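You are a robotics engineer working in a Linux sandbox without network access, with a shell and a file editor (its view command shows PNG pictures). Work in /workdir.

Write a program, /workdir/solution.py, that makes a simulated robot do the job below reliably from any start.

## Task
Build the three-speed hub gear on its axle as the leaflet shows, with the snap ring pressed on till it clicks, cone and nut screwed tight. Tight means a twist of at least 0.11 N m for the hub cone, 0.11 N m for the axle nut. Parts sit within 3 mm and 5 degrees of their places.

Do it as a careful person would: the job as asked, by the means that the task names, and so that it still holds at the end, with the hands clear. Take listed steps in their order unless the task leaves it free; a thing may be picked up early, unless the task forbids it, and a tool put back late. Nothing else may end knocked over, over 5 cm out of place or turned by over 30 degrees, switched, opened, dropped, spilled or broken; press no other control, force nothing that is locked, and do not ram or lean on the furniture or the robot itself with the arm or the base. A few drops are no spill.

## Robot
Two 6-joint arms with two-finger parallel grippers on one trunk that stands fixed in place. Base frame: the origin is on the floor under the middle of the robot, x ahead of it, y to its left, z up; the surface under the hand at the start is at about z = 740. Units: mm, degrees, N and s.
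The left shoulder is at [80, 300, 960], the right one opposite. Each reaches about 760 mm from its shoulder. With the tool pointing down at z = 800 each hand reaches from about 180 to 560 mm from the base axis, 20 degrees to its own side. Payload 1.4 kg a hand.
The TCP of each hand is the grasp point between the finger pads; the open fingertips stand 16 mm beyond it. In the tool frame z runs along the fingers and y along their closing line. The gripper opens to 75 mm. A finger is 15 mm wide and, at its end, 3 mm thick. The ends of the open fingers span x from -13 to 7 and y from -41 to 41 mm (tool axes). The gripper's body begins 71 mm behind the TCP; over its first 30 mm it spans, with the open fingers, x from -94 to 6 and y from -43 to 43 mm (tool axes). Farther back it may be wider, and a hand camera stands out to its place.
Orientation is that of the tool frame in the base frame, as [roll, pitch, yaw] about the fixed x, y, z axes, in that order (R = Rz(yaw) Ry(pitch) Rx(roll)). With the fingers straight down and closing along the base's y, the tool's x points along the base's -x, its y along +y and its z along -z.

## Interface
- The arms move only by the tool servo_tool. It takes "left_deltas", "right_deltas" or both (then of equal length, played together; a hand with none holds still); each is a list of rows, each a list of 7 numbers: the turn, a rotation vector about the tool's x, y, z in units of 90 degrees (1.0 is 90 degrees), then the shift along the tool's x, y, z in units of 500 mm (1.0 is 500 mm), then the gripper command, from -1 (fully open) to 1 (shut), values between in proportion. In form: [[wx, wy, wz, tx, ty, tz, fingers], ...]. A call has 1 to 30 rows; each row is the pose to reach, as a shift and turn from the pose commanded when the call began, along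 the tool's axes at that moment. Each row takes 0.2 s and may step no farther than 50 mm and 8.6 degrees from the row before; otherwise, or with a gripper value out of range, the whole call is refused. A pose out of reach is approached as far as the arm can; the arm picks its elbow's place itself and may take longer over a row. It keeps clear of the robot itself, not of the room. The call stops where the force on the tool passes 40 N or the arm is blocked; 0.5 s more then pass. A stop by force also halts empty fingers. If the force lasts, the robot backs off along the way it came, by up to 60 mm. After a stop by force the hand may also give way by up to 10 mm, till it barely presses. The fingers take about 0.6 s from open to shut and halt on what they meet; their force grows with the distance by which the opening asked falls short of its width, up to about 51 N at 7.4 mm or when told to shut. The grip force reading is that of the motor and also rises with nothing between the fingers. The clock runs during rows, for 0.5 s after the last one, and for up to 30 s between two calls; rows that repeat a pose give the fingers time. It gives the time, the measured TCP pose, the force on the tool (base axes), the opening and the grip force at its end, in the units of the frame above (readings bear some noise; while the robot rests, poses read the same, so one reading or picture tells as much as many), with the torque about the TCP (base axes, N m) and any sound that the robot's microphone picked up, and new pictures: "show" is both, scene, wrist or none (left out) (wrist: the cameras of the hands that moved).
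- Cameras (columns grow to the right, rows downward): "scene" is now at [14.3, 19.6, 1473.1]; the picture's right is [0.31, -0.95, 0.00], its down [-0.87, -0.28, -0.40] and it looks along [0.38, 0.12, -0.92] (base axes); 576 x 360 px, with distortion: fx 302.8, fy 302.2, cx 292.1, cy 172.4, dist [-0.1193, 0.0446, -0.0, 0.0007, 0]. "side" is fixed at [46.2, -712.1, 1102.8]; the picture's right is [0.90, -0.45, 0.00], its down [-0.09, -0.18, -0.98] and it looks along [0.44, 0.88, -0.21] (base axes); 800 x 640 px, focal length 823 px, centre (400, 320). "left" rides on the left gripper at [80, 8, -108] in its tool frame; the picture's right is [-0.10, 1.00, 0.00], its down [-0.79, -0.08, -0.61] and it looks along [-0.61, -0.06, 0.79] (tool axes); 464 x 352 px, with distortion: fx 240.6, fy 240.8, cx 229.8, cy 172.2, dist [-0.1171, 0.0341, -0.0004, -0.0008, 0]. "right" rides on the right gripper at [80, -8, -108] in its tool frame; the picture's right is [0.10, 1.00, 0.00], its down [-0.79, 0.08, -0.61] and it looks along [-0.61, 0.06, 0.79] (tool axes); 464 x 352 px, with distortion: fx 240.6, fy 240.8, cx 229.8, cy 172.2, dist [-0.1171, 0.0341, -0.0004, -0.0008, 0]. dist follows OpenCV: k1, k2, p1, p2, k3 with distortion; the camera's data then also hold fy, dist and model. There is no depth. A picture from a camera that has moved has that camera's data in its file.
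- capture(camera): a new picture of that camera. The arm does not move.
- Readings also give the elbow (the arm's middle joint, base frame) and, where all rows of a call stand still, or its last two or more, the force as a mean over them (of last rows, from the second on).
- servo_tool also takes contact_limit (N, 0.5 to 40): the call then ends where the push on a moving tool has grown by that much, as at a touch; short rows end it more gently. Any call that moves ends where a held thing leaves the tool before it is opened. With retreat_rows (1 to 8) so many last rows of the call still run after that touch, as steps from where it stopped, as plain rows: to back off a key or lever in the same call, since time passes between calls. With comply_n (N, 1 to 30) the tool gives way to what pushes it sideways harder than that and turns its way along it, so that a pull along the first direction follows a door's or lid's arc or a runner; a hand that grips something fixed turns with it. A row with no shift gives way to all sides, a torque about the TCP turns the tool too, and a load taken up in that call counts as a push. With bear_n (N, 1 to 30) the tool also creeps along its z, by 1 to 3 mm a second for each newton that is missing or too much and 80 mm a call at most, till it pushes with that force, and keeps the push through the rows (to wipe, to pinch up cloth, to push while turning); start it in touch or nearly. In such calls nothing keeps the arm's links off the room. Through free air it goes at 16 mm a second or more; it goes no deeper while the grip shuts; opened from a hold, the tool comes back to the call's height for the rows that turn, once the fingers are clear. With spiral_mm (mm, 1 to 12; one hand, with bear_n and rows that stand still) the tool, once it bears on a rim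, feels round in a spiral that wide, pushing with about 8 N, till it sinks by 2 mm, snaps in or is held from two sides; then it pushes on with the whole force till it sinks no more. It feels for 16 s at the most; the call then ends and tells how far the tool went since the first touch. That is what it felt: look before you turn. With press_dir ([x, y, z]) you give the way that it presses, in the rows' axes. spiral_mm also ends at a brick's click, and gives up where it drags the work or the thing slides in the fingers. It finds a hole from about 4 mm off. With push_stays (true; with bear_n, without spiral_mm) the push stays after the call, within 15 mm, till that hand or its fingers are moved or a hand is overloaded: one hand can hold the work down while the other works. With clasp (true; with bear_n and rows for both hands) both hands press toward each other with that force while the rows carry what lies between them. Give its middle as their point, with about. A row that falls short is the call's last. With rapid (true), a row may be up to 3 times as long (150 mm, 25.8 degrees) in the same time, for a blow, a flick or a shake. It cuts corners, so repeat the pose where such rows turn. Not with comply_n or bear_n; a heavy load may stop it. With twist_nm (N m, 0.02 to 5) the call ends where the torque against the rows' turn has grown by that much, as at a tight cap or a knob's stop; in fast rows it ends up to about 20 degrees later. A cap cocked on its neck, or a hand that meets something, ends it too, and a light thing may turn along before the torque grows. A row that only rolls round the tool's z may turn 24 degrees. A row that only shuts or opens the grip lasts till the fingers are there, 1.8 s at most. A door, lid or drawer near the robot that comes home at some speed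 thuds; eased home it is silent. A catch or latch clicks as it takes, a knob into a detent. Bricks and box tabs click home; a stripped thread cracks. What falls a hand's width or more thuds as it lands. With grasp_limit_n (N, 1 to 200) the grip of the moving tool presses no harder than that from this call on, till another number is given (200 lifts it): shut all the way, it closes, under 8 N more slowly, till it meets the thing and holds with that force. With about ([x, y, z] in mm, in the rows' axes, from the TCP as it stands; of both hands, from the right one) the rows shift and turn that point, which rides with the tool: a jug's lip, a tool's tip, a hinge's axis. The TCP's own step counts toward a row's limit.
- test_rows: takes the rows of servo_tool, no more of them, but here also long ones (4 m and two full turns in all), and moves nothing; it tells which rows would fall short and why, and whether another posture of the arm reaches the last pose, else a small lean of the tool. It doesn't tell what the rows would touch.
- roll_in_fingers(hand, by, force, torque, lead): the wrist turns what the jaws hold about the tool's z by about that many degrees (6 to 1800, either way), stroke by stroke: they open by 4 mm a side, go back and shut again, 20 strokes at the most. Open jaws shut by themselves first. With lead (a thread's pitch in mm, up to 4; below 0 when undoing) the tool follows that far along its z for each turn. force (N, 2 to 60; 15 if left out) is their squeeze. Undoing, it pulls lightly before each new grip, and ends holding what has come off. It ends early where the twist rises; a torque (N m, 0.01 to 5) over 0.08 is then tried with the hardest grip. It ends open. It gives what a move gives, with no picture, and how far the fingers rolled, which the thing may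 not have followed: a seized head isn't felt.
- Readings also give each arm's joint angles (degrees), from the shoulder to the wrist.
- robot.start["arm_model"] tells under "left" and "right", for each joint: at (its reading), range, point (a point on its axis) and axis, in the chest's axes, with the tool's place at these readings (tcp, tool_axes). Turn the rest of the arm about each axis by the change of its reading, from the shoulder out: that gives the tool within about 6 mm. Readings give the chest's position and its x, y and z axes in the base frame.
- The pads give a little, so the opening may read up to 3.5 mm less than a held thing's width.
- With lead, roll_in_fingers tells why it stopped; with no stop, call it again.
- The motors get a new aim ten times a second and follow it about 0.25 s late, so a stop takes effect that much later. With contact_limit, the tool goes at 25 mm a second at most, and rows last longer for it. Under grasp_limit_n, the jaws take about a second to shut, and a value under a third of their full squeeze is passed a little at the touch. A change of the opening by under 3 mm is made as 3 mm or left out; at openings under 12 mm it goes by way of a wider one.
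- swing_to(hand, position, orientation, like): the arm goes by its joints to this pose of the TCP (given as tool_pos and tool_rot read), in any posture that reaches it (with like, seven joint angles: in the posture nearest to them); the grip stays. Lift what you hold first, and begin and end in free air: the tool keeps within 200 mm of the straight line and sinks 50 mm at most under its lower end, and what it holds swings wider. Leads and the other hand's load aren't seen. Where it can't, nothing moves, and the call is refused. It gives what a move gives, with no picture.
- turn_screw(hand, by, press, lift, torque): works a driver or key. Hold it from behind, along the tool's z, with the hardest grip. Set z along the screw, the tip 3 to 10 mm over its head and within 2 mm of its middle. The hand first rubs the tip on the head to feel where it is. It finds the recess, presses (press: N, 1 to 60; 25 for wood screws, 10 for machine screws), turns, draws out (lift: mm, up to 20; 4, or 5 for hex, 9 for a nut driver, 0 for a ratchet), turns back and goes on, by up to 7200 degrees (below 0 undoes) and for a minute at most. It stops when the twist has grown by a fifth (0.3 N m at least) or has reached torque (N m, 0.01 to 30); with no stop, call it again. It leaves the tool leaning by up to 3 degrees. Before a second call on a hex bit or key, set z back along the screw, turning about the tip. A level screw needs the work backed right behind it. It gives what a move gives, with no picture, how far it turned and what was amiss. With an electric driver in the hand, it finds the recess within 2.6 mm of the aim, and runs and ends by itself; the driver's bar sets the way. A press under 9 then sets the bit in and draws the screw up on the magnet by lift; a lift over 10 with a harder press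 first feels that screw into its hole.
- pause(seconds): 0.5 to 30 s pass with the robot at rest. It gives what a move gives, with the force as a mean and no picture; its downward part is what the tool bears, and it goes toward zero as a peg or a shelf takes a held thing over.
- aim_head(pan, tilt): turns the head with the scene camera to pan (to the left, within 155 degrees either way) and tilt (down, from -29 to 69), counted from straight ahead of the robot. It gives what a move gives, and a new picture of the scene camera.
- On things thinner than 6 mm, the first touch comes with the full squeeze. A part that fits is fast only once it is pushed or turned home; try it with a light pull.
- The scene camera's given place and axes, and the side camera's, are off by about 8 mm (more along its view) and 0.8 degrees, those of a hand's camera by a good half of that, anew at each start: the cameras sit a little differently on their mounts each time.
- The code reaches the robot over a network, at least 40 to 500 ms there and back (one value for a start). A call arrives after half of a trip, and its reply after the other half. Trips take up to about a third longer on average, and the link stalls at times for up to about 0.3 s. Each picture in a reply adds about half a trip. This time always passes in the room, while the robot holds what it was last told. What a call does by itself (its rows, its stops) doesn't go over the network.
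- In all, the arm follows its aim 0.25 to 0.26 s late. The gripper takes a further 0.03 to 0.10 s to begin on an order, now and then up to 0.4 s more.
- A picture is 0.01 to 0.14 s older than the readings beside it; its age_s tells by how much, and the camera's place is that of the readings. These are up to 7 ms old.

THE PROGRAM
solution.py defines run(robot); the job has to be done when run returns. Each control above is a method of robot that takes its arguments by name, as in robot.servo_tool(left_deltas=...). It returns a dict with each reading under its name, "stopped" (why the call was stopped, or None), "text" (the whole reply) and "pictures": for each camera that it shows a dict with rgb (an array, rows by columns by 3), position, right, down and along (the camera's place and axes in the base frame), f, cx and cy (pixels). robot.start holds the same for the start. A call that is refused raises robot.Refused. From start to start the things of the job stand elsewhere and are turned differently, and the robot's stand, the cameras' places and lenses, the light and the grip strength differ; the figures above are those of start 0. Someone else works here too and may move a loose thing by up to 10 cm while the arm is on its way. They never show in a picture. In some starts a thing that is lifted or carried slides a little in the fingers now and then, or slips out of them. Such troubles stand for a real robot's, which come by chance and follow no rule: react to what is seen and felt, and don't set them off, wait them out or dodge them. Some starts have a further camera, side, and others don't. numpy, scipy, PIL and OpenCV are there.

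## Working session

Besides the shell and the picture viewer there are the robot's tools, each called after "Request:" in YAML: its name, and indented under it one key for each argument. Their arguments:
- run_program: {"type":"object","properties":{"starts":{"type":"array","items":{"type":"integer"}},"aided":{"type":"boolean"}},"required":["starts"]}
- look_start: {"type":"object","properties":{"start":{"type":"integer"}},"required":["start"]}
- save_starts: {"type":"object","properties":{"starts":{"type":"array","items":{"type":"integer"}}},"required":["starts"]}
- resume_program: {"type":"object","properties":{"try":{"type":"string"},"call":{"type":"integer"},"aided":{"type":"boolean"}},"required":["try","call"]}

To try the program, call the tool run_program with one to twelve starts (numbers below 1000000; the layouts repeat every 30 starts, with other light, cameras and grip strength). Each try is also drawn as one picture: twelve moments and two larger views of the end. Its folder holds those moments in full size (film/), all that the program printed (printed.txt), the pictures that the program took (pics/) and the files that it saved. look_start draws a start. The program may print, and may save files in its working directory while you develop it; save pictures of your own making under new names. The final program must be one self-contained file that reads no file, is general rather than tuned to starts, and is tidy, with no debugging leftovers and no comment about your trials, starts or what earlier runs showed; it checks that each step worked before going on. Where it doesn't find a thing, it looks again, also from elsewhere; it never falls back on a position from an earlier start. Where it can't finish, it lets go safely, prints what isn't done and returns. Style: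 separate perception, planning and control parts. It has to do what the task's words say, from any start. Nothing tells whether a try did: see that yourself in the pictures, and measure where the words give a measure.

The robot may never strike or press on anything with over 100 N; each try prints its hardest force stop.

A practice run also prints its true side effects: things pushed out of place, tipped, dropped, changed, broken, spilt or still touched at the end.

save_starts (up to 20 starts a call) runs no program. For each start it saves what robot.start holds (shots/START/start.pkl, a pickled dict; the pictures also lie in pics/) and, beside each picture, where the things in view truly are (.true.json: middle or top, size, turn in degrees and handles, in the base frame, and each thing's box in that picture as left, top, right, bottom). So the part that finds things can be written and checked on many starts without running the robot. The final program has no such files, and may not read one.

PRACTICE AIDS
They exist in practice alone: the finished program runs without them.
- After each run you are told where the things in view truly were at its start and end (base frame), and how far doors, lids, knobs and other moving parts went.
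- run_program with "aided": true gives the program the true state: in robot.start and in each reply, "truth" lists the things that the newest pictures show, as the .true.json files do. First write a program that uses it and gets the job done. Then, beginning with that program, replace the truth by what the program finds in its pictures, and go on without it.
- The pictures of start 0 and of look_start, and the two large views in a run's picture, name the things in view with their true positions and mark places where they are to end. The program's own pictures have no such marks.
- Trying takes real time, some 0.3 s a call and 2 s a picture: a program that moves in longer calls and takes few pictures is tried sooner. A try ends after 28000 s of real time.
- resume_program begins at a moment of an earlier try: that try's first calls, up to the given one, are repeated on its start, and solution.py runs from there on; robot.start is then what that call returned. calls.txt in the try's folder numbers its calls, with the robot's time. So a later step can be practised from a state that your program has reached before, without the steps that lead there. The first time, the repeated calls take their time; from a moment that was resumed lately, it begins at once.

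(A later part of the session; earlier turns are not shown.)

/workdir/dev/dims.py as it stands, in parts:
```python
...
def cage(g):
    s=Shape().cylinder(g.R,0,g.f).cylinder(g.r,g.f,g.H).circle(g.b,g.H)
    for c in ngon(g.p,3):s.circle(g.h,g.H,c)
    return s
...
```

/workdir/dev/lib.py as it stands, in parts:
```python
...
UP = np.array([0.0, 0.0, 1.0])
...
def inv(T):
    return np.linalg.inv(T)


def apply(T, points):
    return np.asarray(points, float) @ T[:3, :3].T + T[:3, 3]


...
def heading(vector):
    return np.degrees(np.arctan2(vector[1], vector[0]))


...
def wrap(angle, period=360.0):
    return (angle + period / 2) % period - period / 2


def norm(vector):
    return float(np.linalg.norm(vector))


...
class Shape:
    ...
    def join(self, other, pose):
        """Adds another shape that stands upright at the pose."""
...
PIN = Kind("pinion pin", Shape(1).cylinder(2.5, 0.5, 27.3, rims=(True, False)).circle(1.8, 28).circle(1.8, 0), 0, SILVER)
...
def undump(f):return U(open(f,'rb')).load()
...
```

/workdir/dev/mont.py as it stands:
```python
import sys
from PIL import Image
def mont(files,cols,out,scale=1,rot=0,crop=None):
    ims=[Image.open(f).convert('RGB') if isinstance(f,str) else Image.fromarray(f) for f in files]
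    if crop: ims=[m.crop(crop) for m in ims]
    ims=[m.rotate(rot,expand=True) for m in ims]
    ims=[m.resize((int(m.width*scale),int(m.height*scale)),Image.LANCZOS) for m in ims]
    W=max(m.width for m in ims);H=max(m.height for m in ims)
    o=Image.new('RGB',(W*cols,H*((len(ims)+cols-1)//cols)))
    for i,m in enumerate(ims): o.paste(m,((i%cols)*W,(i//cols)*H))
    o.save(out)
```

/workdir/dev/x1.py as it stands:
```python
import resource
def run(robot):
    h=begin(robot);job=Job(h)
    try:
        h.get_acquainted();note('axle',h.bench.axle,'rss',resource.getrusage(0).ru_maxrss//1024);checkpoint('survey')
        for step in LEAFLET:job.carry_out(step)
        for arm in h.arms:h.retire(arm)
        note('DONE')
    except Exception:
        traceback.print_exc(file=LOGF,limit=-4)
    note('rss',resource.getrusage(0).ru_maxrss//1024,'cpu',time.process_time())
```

View /workdir/pics/a.png

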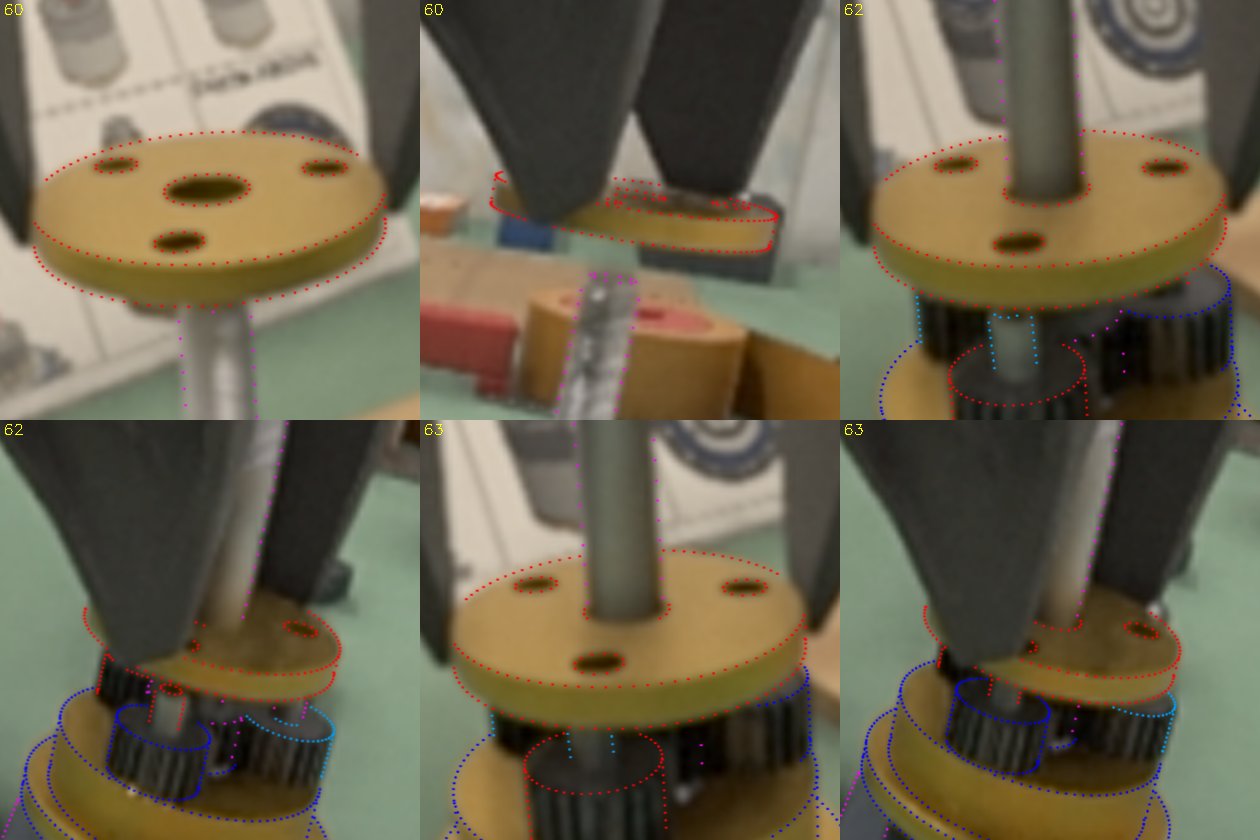

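```bash
cd /workdir/dev; cat > /tmp/q.py <<'E'
from dv import *
for run in ['057_start39','057_start41','057_start44','057_start49','057_start51','057_start53','056_start5','056_start6']:
    _,h=undump(f'../runs/{run}/cp_over8.pkl');b=h.bench;cage=b.built[1];o=[]
    for p in b.built[2:8]:
        q=apply(inv(cage.pose)@p.pose,UP*p.kind.height*(1 if p.kind is PIN else .5));o.append(f'{wrap(heading(q),120):5.1f}/{norm(q[:2]):.1f}')
    print(run,' '.join(o[:3]),'| pinions',' '.join(o[3:]))
E
PYTHONPATH=.:$PYTHONPATH python /tmp/q.py
```

```text
057_start39   2.2/15.6  -3.1/16.1  -1.7/16.1 | pinions  -1.2/16.2  -2.8/16.1   0.5/15.7
057_start41  -5.2/15.8  -2.7/16.0  -3.4/16.2 | pinions  -2.3/16.1  -3.5/16.1  -4.1/15.8
057_start44   1.0/15.7  -2.9/15.7   0.2/16.0 | pinions   0.9/16.1  -0.6/15.8  -3.4/15.8
057_start49  -4.7/16.7  -1.8/15.3  -0.4/16.2 | pinions  -3.9/16.5   0.3/16.2  -2.9/15.5
057_start51   2.1/15.8  -1.2/15.9  -1.5/16.5 | pinions   0.8/15.9  -0.3/15.9  -0.5/16.5
057_start53  -3.4/15.4  -0.7/15.5   3.0/16.7 | pinions   0.4/15.9   2.4/16.5  -2.8/15.6
056_start5   0.6/15.7   2.9/15.8   2.7/16.5 | pinions   0.9/16.6   1.2/15.8   1.0/15.7
056_start6   1.5/15.8   1.8/16.0  -0.2/15.9 | pinions   0.5/15.9   0.9/16.2   0.5/15.9
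```

```bash
cd /workdir; for s in 43 46; do sed -n '/built7/,$p' runs/057_start$s/log.txt | head -16 | cut -c1-160; done; grep -A8 "way planet cage" runs/057_start49/log.txt | head -20 | cut -c1-160;  grep -B6 -A3 "ball ring is not where" runs/057_start53/log.txt | cut -c1-160; grep -B7 -A3 "pawl is not where" runs/057_start39/log.txt | head -24 | cut -c1-160
```

```text
checkpoint built7 call 534 t 619
   c534 way cage plate right 36.0 45.0 -3.7
[51 c545] locate cage plate 0.36 [-59.7 293.3  28.5] tilt [-1.2 -3.6] yaw 38.1 [0.36]
   c545 SETBACK the cage plate is not where it was
checkpoint setback545 call 545 t 627
   c628 stock cage plate 0.3 [ 375.4 -133.2  752.5] False 0.0 False
checkpoint recovered628 call 628 t 680
   c628 detour cage plate right 40.0 69.3 [444.5 137.6 757.1] -60.7 60
[52 c637] locate cage plate 0.33 [-33.7 -90.8   9.6] tilt [0.  0.2] yaw 2.8 [0.33]
   c637 SETBACK the cage plate is not where it was
checkpoint setback637 call 637 t 692
   c720 stock cage plate 0.3 [ 375.9 -134.6  752.5] False 0.0 False
checkpoint recovered720 call 720 t 742
   c720 detour cage plate right 30.0 8.5 [448.8 132.4 758.1] 0.0 60
[53 c729] locate cage plate 0.74 [ -30.6 -113.2   19.2] tilt [-0.3 -0.2] yaw 15.5 [0.74]
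   c729 closing in [ 2.  -0.7 37.3]
checkpoint built7 call 573 t 631
   c573 way cage plate right 36.0 32.5 1.4
[56 c584] locate cage plate 0.21 [ 28.5 157.5  13.2] tilt [-1.7  3.3] yaw 48.8 [0.21]
   c584 SETBACK the cage plate is not where it was
checkpoint setback584 call 584 t 638
   c667 stock cage plate 0.3 [ 418.  -197.5  752.5] False 0.0 False
checkpoint recovered667 call 667 t 686
   c667 detour cage plate left 40.0 -18.0 [472.4 248.9 757.1] 0.0 60
[57 c676] locate cage plate 0.53 [ -31.  -173.3   17.7] tilt [-0.3  0. ] yaw -0.1 [0.53]
   c676 closing in [-1.8  8.8 35.7]
[58 c680] locate cage plate 0.24 [ -27.9 -189.4   10.7] tilt [-0.5  0.1] yaw 39.9 [0.24]
   c680 SETBACK the cage plate is not where it was
checkpoint setback680 call 680 t 696
   c763 stock cage plate 0.3 [ 418.5 -197.7  752.5] False 0.0 False
checkpoint recovered763 call 763 t 746
   c763 detour cage plate left 40.0 -18.0 [472.4 248.9 757.1] 0.0 60
   c146 way planet cage left 47.0 0.8 -1.1
[1 c155] locate planet cage 0.77 [ 36.8 269.   -0.6] tilt [-0.  -0.1] yaw 2.3 [0.77]
   c155 closing in [-1.2 -2.2 45. ]
[2 c159] locate planet cage 0.79 [ 36.6 268.2  -1.9] tilt [ 0.1 -0. ] yaw -14.9 [0.79]
   c159 closing in [-0.9  0.4 17.2]
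[3 c162] locate planet cage 0.34 [ 29.7 270.2  -0.2] tilt [0.4 0.3] yaw -15.5 [0.34]
   c162 SETBACK the planet cage is not where it was
checkpoint setback162 call 162 t 207
   c245 stock planet cage 0.6 [488.1 202.8 749. ] False 0.0 False
--
   c245 way planet cage left 47.0 0.8 -1.1
[4 c254] locate planet cage 0.76 [ 36.2 267.8  -1.6] tilt [-0.  0.] yaw 3.0 [0.76]
   c254 closing in [-2.3 -1.6 44.6]
[5 c259] locate planet cage 0.81 [ 36.4 268.2  -0.4] tilt [-0.4  0. ] yaw -14.7 [0.81]
   c259 closing in [ 1.4  0.5 15.4]
[6 c262] locate planet cage 0.79 [ 36.5 268.3  -1.1] tilt [-0.4  0. ] yaw -14.6 [0.79]
   c262 closing in [0.8 2.2 1.3]
[7 c265] locate planet cage 0.78 [ 36.4 267.9  -1.4] tilt [-0.4  0.1] yaw -14.7 [0.78]
   c265 closing in [0.1 0.8 0.9]
[335 c2210] gauge pawl 0.49 [-12.8  14.4  84.6] tilt [ 0.  -0.5] yaw 38.0 | [0.61 0.67 0.49] 0.85 [ 9.7 -0.1 22.1] [-0.9  0.5 47.  38.1]
   c2211 SEAT pawl [-0.2 -0.3 -0.2] [-0.3, 0.7, 2.6]
[336 c2217] gauge pawl 0.57 [-11.7  14.   81.1] tilt [ 0.5 -0.3] yaw 38.4 | [0.59 0.61 0.57] 0.82  [-0.5  0.4 46.8 38.6]
checkpoint built13 call 2218 t 2346
   c2218 way ball ring left 28.0 3.2 -1.5
[337 c2229] locate ball ring 0.09 [-17.3 197.4   1.5] tilt [-0.1  0.1] yaw -0.0 [0.09]
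   c2229 SETBACK the ball ring is not where it was
checkpoint setback2229 call 2229 t 2352
   c2312 stock ball ring 0.5 [497.  240.8 750. ] False 0.0 False
checkpoint recovered2312 call 2312 t 2398
   c1641 SEAT pawl [-0.3  0.3 -0.3] [-3.4, 2.8, 1.7]
[225 c1647] gauge pawl 0.5 [-17.3   4.2  81.2] tilt [-0.3  0.5] yaw -103.9 | [0.61 0.64 0.5 ] 0.97  [  -0.1    0.4   46.7 -103.9]
checkpoint built12 call 1648 t 1941
   c1648 detour pawl right 48.0 -25.0 [389.   17.2 763.2] 0.0 28
[226 c1659] locate pawl 0.59 [ 172.  -112.4    1.2] tilt [-0.   0.1] yaw 169.5 [0.59]
   c1659 closing in [ 8.   3.9 45.7]
[227 c1664] locate pawl 0.29 [ 174.2 -112.9    0.7] tilt [0.  0.1] yaw 164.9 [0.29]
   c1664 SETBACK the pawl is not where it was
checkpoint setback1664 call 1664 t 1949
   c1747 stock pawl 0.1 [683.5 -70.1 747. ] False 157.5 False
checkpoint recovered1747 call 1747 t 1998
   c1747 detour pawl right 48.0 -25.1 [389.   17.2 763.2] 0.0 28
[228 c1756] locate pawl 0.62 [ 172.5 -112.3    1. ] tilt [-0.   0.1] yaw 169.0 [0.62]
   c1756 closing in [ 5.7  4.3 44.6]
[229 c1760] locate pawl 0.4 [ 177.6 -110.9   -1.2] tilt [-0.  -0.1] yaw 166.3 [0.4]
   c1760 SETBACK the pawl is not where it was
checkpoint setback1760 call 1760 t 2009
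   c1843 stock pawl 0.1 [683.3 -69.8 747. ] False 157.5 False
checkpoint recovered1843 call 1843 t 2069
   c1843 detour pawl right 48.0 -25.1 [389.   17.2 763.2] 0.0 28
[230 c1852] locate pawl 0.61 [ 171.5 -112.7    1.9] tilt [0. 0.] yaw 169.3 [0.61]
   c1852 closing in [ 8.9  5.4 45.3]
[231 c1856] locate pawl 0.36 [ 178.7 -111.7   -0.8] tilt [ 0.  -0.1] yaw 167.2 [0.36]
   c1856 SETBACK the pawl is not where it was
```

```bash
cd /workdir; grep -B9 -A12 "SHORT 2209" runs/057_start49/log.txt | cut -c1-170; echo ...; grep -B8 -A3 "SHORT 2546" runs/057_start49/log.txt | cut -c1-170; for s in 44 51; do grep -B4 "does not reach" runs/057_start$s/log.txt | cut -c1-150; done
```

```text
checkpoint built13 call 2188 t 2312
   c2188 way ball ring left 28.0 -2.4 2.8
[308 c2199] locate ball ring 0.7 [103.6 166.2  -1.6] tilt [0.2 0.2] yaw -0.1 [0.7]
   c2199 closing in [ 1.1  4.3 44. ]
[309 c2203] locate ball ring 0.74 [104.4 166.7  -2.7] tilt [0.7 0.1] yaw -0.8 [0.74]
   c2203 closing in [-0.  -0.9 17.1]
[310 c2206] locate ball ring 0.74 [105.  167.3  -2.3] tilt [0.5 0.1] yaw -0.7 [0.74]
   c2206 closing in [ 0.1 -0.7 -0.8]
   c2207 gripped 57.3 58
  SHORT 2209 stopped stopped (left hand): the held thing left the tool; the commanded pose is now the measured one
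  TEXT 2209 stopped (left hand): the held thing left the tool; the commanded pose is now the measured one
[311 c2218] gauge ball ring 0.15 [ -0.8   3.9 158. ] tilt [-0.4 -2.5] yaw -16.1 | [0.68 0.63 0.15] 0.69 [ 9.4  0.1 22. ] [   0.4    1.3   47.2 -118.9]
   c2218 SETBACK the parts at the axle do not look as they should
checkpoint setback2218 call 2218 t 2330
checkpoint recovered2218 call 2218 t 2330
[312 c2231] revisit ball ring 0.29 [ 0.7  0.5 82. ] tilt [0. 0.] yaw -0.7 [0.29 0.14]
   c2231 SETBACK the ball ring is not on the axle
checkpoint setback2231 call 2231 t 2338
   c2316 stock ball ring 0.6 [556.1 102.6 750. ] False 0.0 False
checkpoint recovered2316 call 2316 t 2385
   c2316 way ball ring left 28.0 -2.3 2.8
[313 c2325] locate ball ring 0.7 [102.3 168.6  -1.9] tilt [ 0.3 -0. ] yaw 0.0 [0.7]
...
   c2534 closing in [ 2.1 -4.4 44.7]
[344 c2538] locate ball race 0.46 [ -19.6 -300.9   19.4] tilt [-0.4 -0.1] yaw 0.9 [0.46]
   c2538 closing in [-1.9 -1.4 17. ]
[345 c2541] locate ball race 0.53 [ -20.8 -300.6   20.4] tilt [-0.3  0.1] yaw 0.9 [0.53]
   c2541 closing in [ 1.1 -1.3 -1.3]
[346 c2544] locate ball race 0.58 [ -20.8 -300.6   20.5] tilt [-0.2  0.1] yaw 0.7 [0.58]
   c2544 closing in [-0.4  1.3 -0.4]
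   c2545 gripped 21.4 23.6
  SHORT 2546 stopped stopped in row 5 (right hand): the held thing left the tool; the commanded pose is now the measured one
   c2546 SETBACK the right arm stopped: stopped in row 5 (right hand): the held thing left the tool; the commanded pose is now the measured one
checkpoint setback2546 call 2546 t 2613
checkpoint recovered2629 call 2629 t 2662
   c796 gripped 55.8 56
   c797 turned [-0.3  1.   1.2  0.2 -0.1  0.3] 88.4
   c801 gripped 55.1 56
   c802 turned [ 0.7 -0.   1.2 -0.   0.1  0.2] 121.0
   c803 SETBACK the right arm does not reach
--
   c865 gripped 55.9 56
   c866 turned [ 0.7 -1.2  0.9 -0.2  0.1 -0. ] 23.2
   c870 gripped 55.6 56
   c871 turned [ 3.1 -1.3  1.2 -0.2  0.7 -0.2] -26.0
   c872 SETBACK the right arm does not reach
   c396 gripped 46.8 47.2
   c397 turned [ 0.1  0.9 -0.7 -0.3  0.1 -0.8] -40.6
   c402 gripped 46.8 47.2
   c403 turned [ 2.8  0.1 -0.8 -0.7  0.6 -0.7] -111.4
   c404 SETBACK the right arm does not reach
--
   c909 way pawl right 38.0 15.8 -2.6
   c909 turn right 45.3 26.0 81.0 1
   c918 gripped 55.4 56
   c919 turned [ 2.3 -0.1 -0.3  0.4  0.6  0.3] -52.1
   c920 SETBACK the right arm does not reach
--
   c938 closing in [ 1.  -1.3 -1.4]
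[98 c941] locate pawl 0.77 [ 112.3 -205.3   -0.6] tilt [-0.  -0.3] yaw 149.7 [0.77]
   c941 closing in [ 1.  -0.8 -0.4]
   c942 gripped 10.9 12
   c950 SETBACK the right arm does not reach
--
   c1028 gripped 55.8 56
   c1029 turned [ 8.   0.1  0.6 -0.5  1.6 -0.4] -151.6
   c1033 gripped 55.8 56
   c1034 turned [ 1.6  0.3 -0.1 -0.   0.4 -0.3] 157.5
   c1035 SETBACK the right arm does not reach
```

```bash
cd /workdir; wc -l src/* dev/devkit.py dev/x1.py
```

```text
    14 src/00_head.py
   122 src/10_geometry.py
    83 src/20_kinematics.py
   125 src/30_shapes.py
    52 src/32_models.py
   104 src/34_parts.py
    45 src/36_leaflet.py
   299 src/40_vision.py
    46 src/42_colour.py
   129 src/45_calibration.py
   130 src/47_finding.py
   255 src/48_survey.py
   166 src/49_gauging.py
   363 src/50_planning.py
   171 src/60_arm.py
   493 src/70_handling.py
    64 src/80_job.py
    64 dev/devkit.py
    11 dev/x1.py
  2736 total
```

```bash
cd /workdir; cat src/00_head.py src/10_geometry.py src/36_leaflet.py; cat dev/x1.py
```

```text
"""Builds the three-speed hub gear on its axle."""

import collections
import contextlib
import functools
import itertools
import math

import cv2
import numpy as np
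from scipy.linalg import block_diag
from scipy.spatial import ConvexHull, cKDTree
from scipy.spatial.transform import Rotation

# ---------------------------------------------------------------------------
# Geometry: millimetres and degrees, poses as 4 x 4 matrices
# ---------------------------------------------------------------------------

TABLE = 740.0
UP = np.array([0.0, 0.0, 1.0])


def rot(vector):
    """Rotation matrix of a rotation vector."""
    return cv2.Rodrigues(np.radians(np.asarray(vector, float)))[0]


def rotvec(R):
    """Rotation vector of a rotation matrix."""
    w = np.array([R[2, 1] - R[1, 2], R[0, 2] - R[2, 0], R[1, 0] - R[0, 1]]) / 2
    sine, cosine = np.linalg.norm(w), (np.trace(R) - 1) / 2
    if sine < 1e-4 and cosine < 0:
        return np.degrees(cv2.Rodrigues(R)[0].ravel())
    return np.degrees(w * (np.arctan2(sine, cosine) / sine if sine > 1e-12 else 1))


def frame(position=(0, 0, 0), R=None):
    T = np.eye(4)
    T[:3, 3] = position
    if R is not None:
        T[:3, :3] = R
    return T


def twist(x):
    """Pose of a shift x[:3] and a rotation vector x[3:]."""
    return frame(x[:3], rot(x[3:6]))


def untwist(T):
    return np.r_[T[:3, 3], rotvec(T[:3, :3])]


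def inv(T):
    return np.linalg.inv(T)


def apply(T, points):
    return np.asarray(points, float) @ T[:3, :3].T + T[:3, 3]


def shifted(T, shift):
    """T moved along the axes of the base frame."""
    return frame(shift) @ T


def raised(T, height):
    return shifted(T, UP * height)


def turned(T, vector, about):
    """T turned by a rotation vector about a point of the base frame."""
    return frame(about, rot(vector)) @ frame(-np.asarray(about, float)) @ T


def between(A, B, part):
    """The pose that lies the given part of the way from A to B."""
    R = A[:3, :3] @ rot(rotvec(A[:3, :3].T @ B[:3, :3]) * part)
    return frame(A[:3, 3] + (B[:3, 3] - A[:3, 3]) * part, R)


def upright(position, yaw=0.0):
    return frame(position, rot(UP * yaw))


def leaning(position, azimuth, pitch):
    """Tool pose with a level closing line, the fingers leaning out by pitch toward azimuth."""
    return frame(position, rot(UP * azimuth) @ rot((0, -pitch, 0)) @ np.diag([-1.0, 1.0, -1.0]))


def heading(vector):
    return np.degrees(np.arctan2(vector[1], vector[0]))


def direction(azimuth):
    return rot(UP * azimuth)[:, 0]


def yaw_of(T):
    return np.degrees(np.arctan2(T[1, 0] - T[0, 1], T[0, 0] + T[1, 1]))


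def tilt_of(T):
    return np.degrees(np.arccos(np.clip(T[2, 2], -1, 1)))


def azimuth_of(tool):
    return heading(tool[:3, 1]) - 90


def pitch_of(tool):
    return np.degrees(np.arctan2(tool[:3, 2] @ direction(azimuth_of(tool)), -tool[2, 2]))


def wrap(angle, period=360.0):
    return (angle + period / 2) % period - period / 2


def norm(vector):
    return float(np.linalg.norm(vector))


def unit(vector):
    return vector / norm(vector)


def ngon(radius, corners, phase=0.0, centre=(0, 0)):
    angles = np.radians(phase) + np.arange(corners) * 2 * np.pi / corners
    return np.c_[np.cos(angles), np.sin(angles)] * radius + centre


def rectangle(length, width, centre=(0, 0), yaw=0.0):
    corners = np.array([[1, 1], [-1, 1], [-1, -1], [1, -1]]) * (length / 2, width / 2)
    return corners @ rot(UP * yaw)[:2, :2].T + centre


# ---------------------------------------------------------------------------
# The leaflet
# ---------------------------------------------------------------------------

AXLE_TOP = 146.7
Step = collections.namedtuple("Step", "kind carrier height entries offsets period drop", defaults=([(0, 0)], 0, 0))
Step.__doc__ = """A part, the part that locates it, its foot's height when it is let go, the heights at which it enters a fit,
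its places on the locating part, the turns by which it fits there (0 if any), and how much deeper it ends."""
LEAFLET = [Step(CAGE, AXLE, 41.4, (AXLE_TOP, 69.6)),
           Step(PIN, CAGE, 49.6, (59.4,), PIN_HOLES),
           Step(PINION, PIN, 59.4, (77.6,)),
           Step(PLATE, CAGE, 69.4, (AXLE_TOP, 77.6), period=120),
           Step(CLUTCH, AXLE, 74.4, (AXLE_TOP,)),
           Step(GEAR_RING, CAGE, 47.4, (77.6, 69.4)),
           Step(SPRING, AXLE, 93.4, (AXLE_TOP,)),
           Step(PAWL, GEAR_RING, 81.4, (87.4,), PAWL_SLOTS, 180),
           Step(BALL_RING, GEAR_RING, 82, (95.4,)),
           Step(DRIVER, BALL_RING, 91.8, (AXLE_TOP, 102)),
           Step(SPROCKET, DRIVER, 105.8, (119.5,), period=120),
           Step(SNAP_RING, DRIVER, 112.3, (119.5,), drop=1.3),
           Step(RACE, DRIVER, 121.5, (AXLE_TOP,), drop=5),
           Step(CONE, AXLE, 126.5, (AXLE_TOP,), drop=4),
           Step(NUT, AXLE, 142.3, (AXLE_TOP,), drop=6)]


class Site(collections.namedtuple("Site", "step carrier offset")):
    """One place of a step."""

    def seat(self, yaw=0.0, height=None):
        """The part's pose there, turned as near to yaw as it fits, or the same at another height."""
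        if self.step.period:
            yaw += wrap(yaw_of(self.carrier.pose) - yaw, self.step.period)
        top = apply(self.carrier.pose, (*self.offset, self.carrier.kind.height))
        return upright((*top[:2], TABLE + (self.step.height if height is None else height)), yaw)

    @property
    def eccentric(self):
        return self.step.kind in (PIN, PINION, PAWL)

    @property
    def movable(self):
        """The parts that locate the place and may have shifted on the axle, outermost first."""
        return [part for part in (self.carrier, *self.carrier.carriers) if part.kind is not AXLE][::-1]


import resource
def run(robot):
    h=begin(robot);job=Job(h)
    try:
        h.get_acquainted();note('axle',h.bench.axle,'rss',resource.getrusage(0).ru_maxrss//1024);checkpoint('survey')
        for step in LEAFLET:job.carry_out(step)
        for arm in h.arms:h.retire(arm)
        note('DONE')
    except Exception:
        traceback.print_exc(file=LOGF,limit=-4)
    note('rss',resource.getrusage(0).ru_maxrss//1024,'cpu',time.process_time())
```

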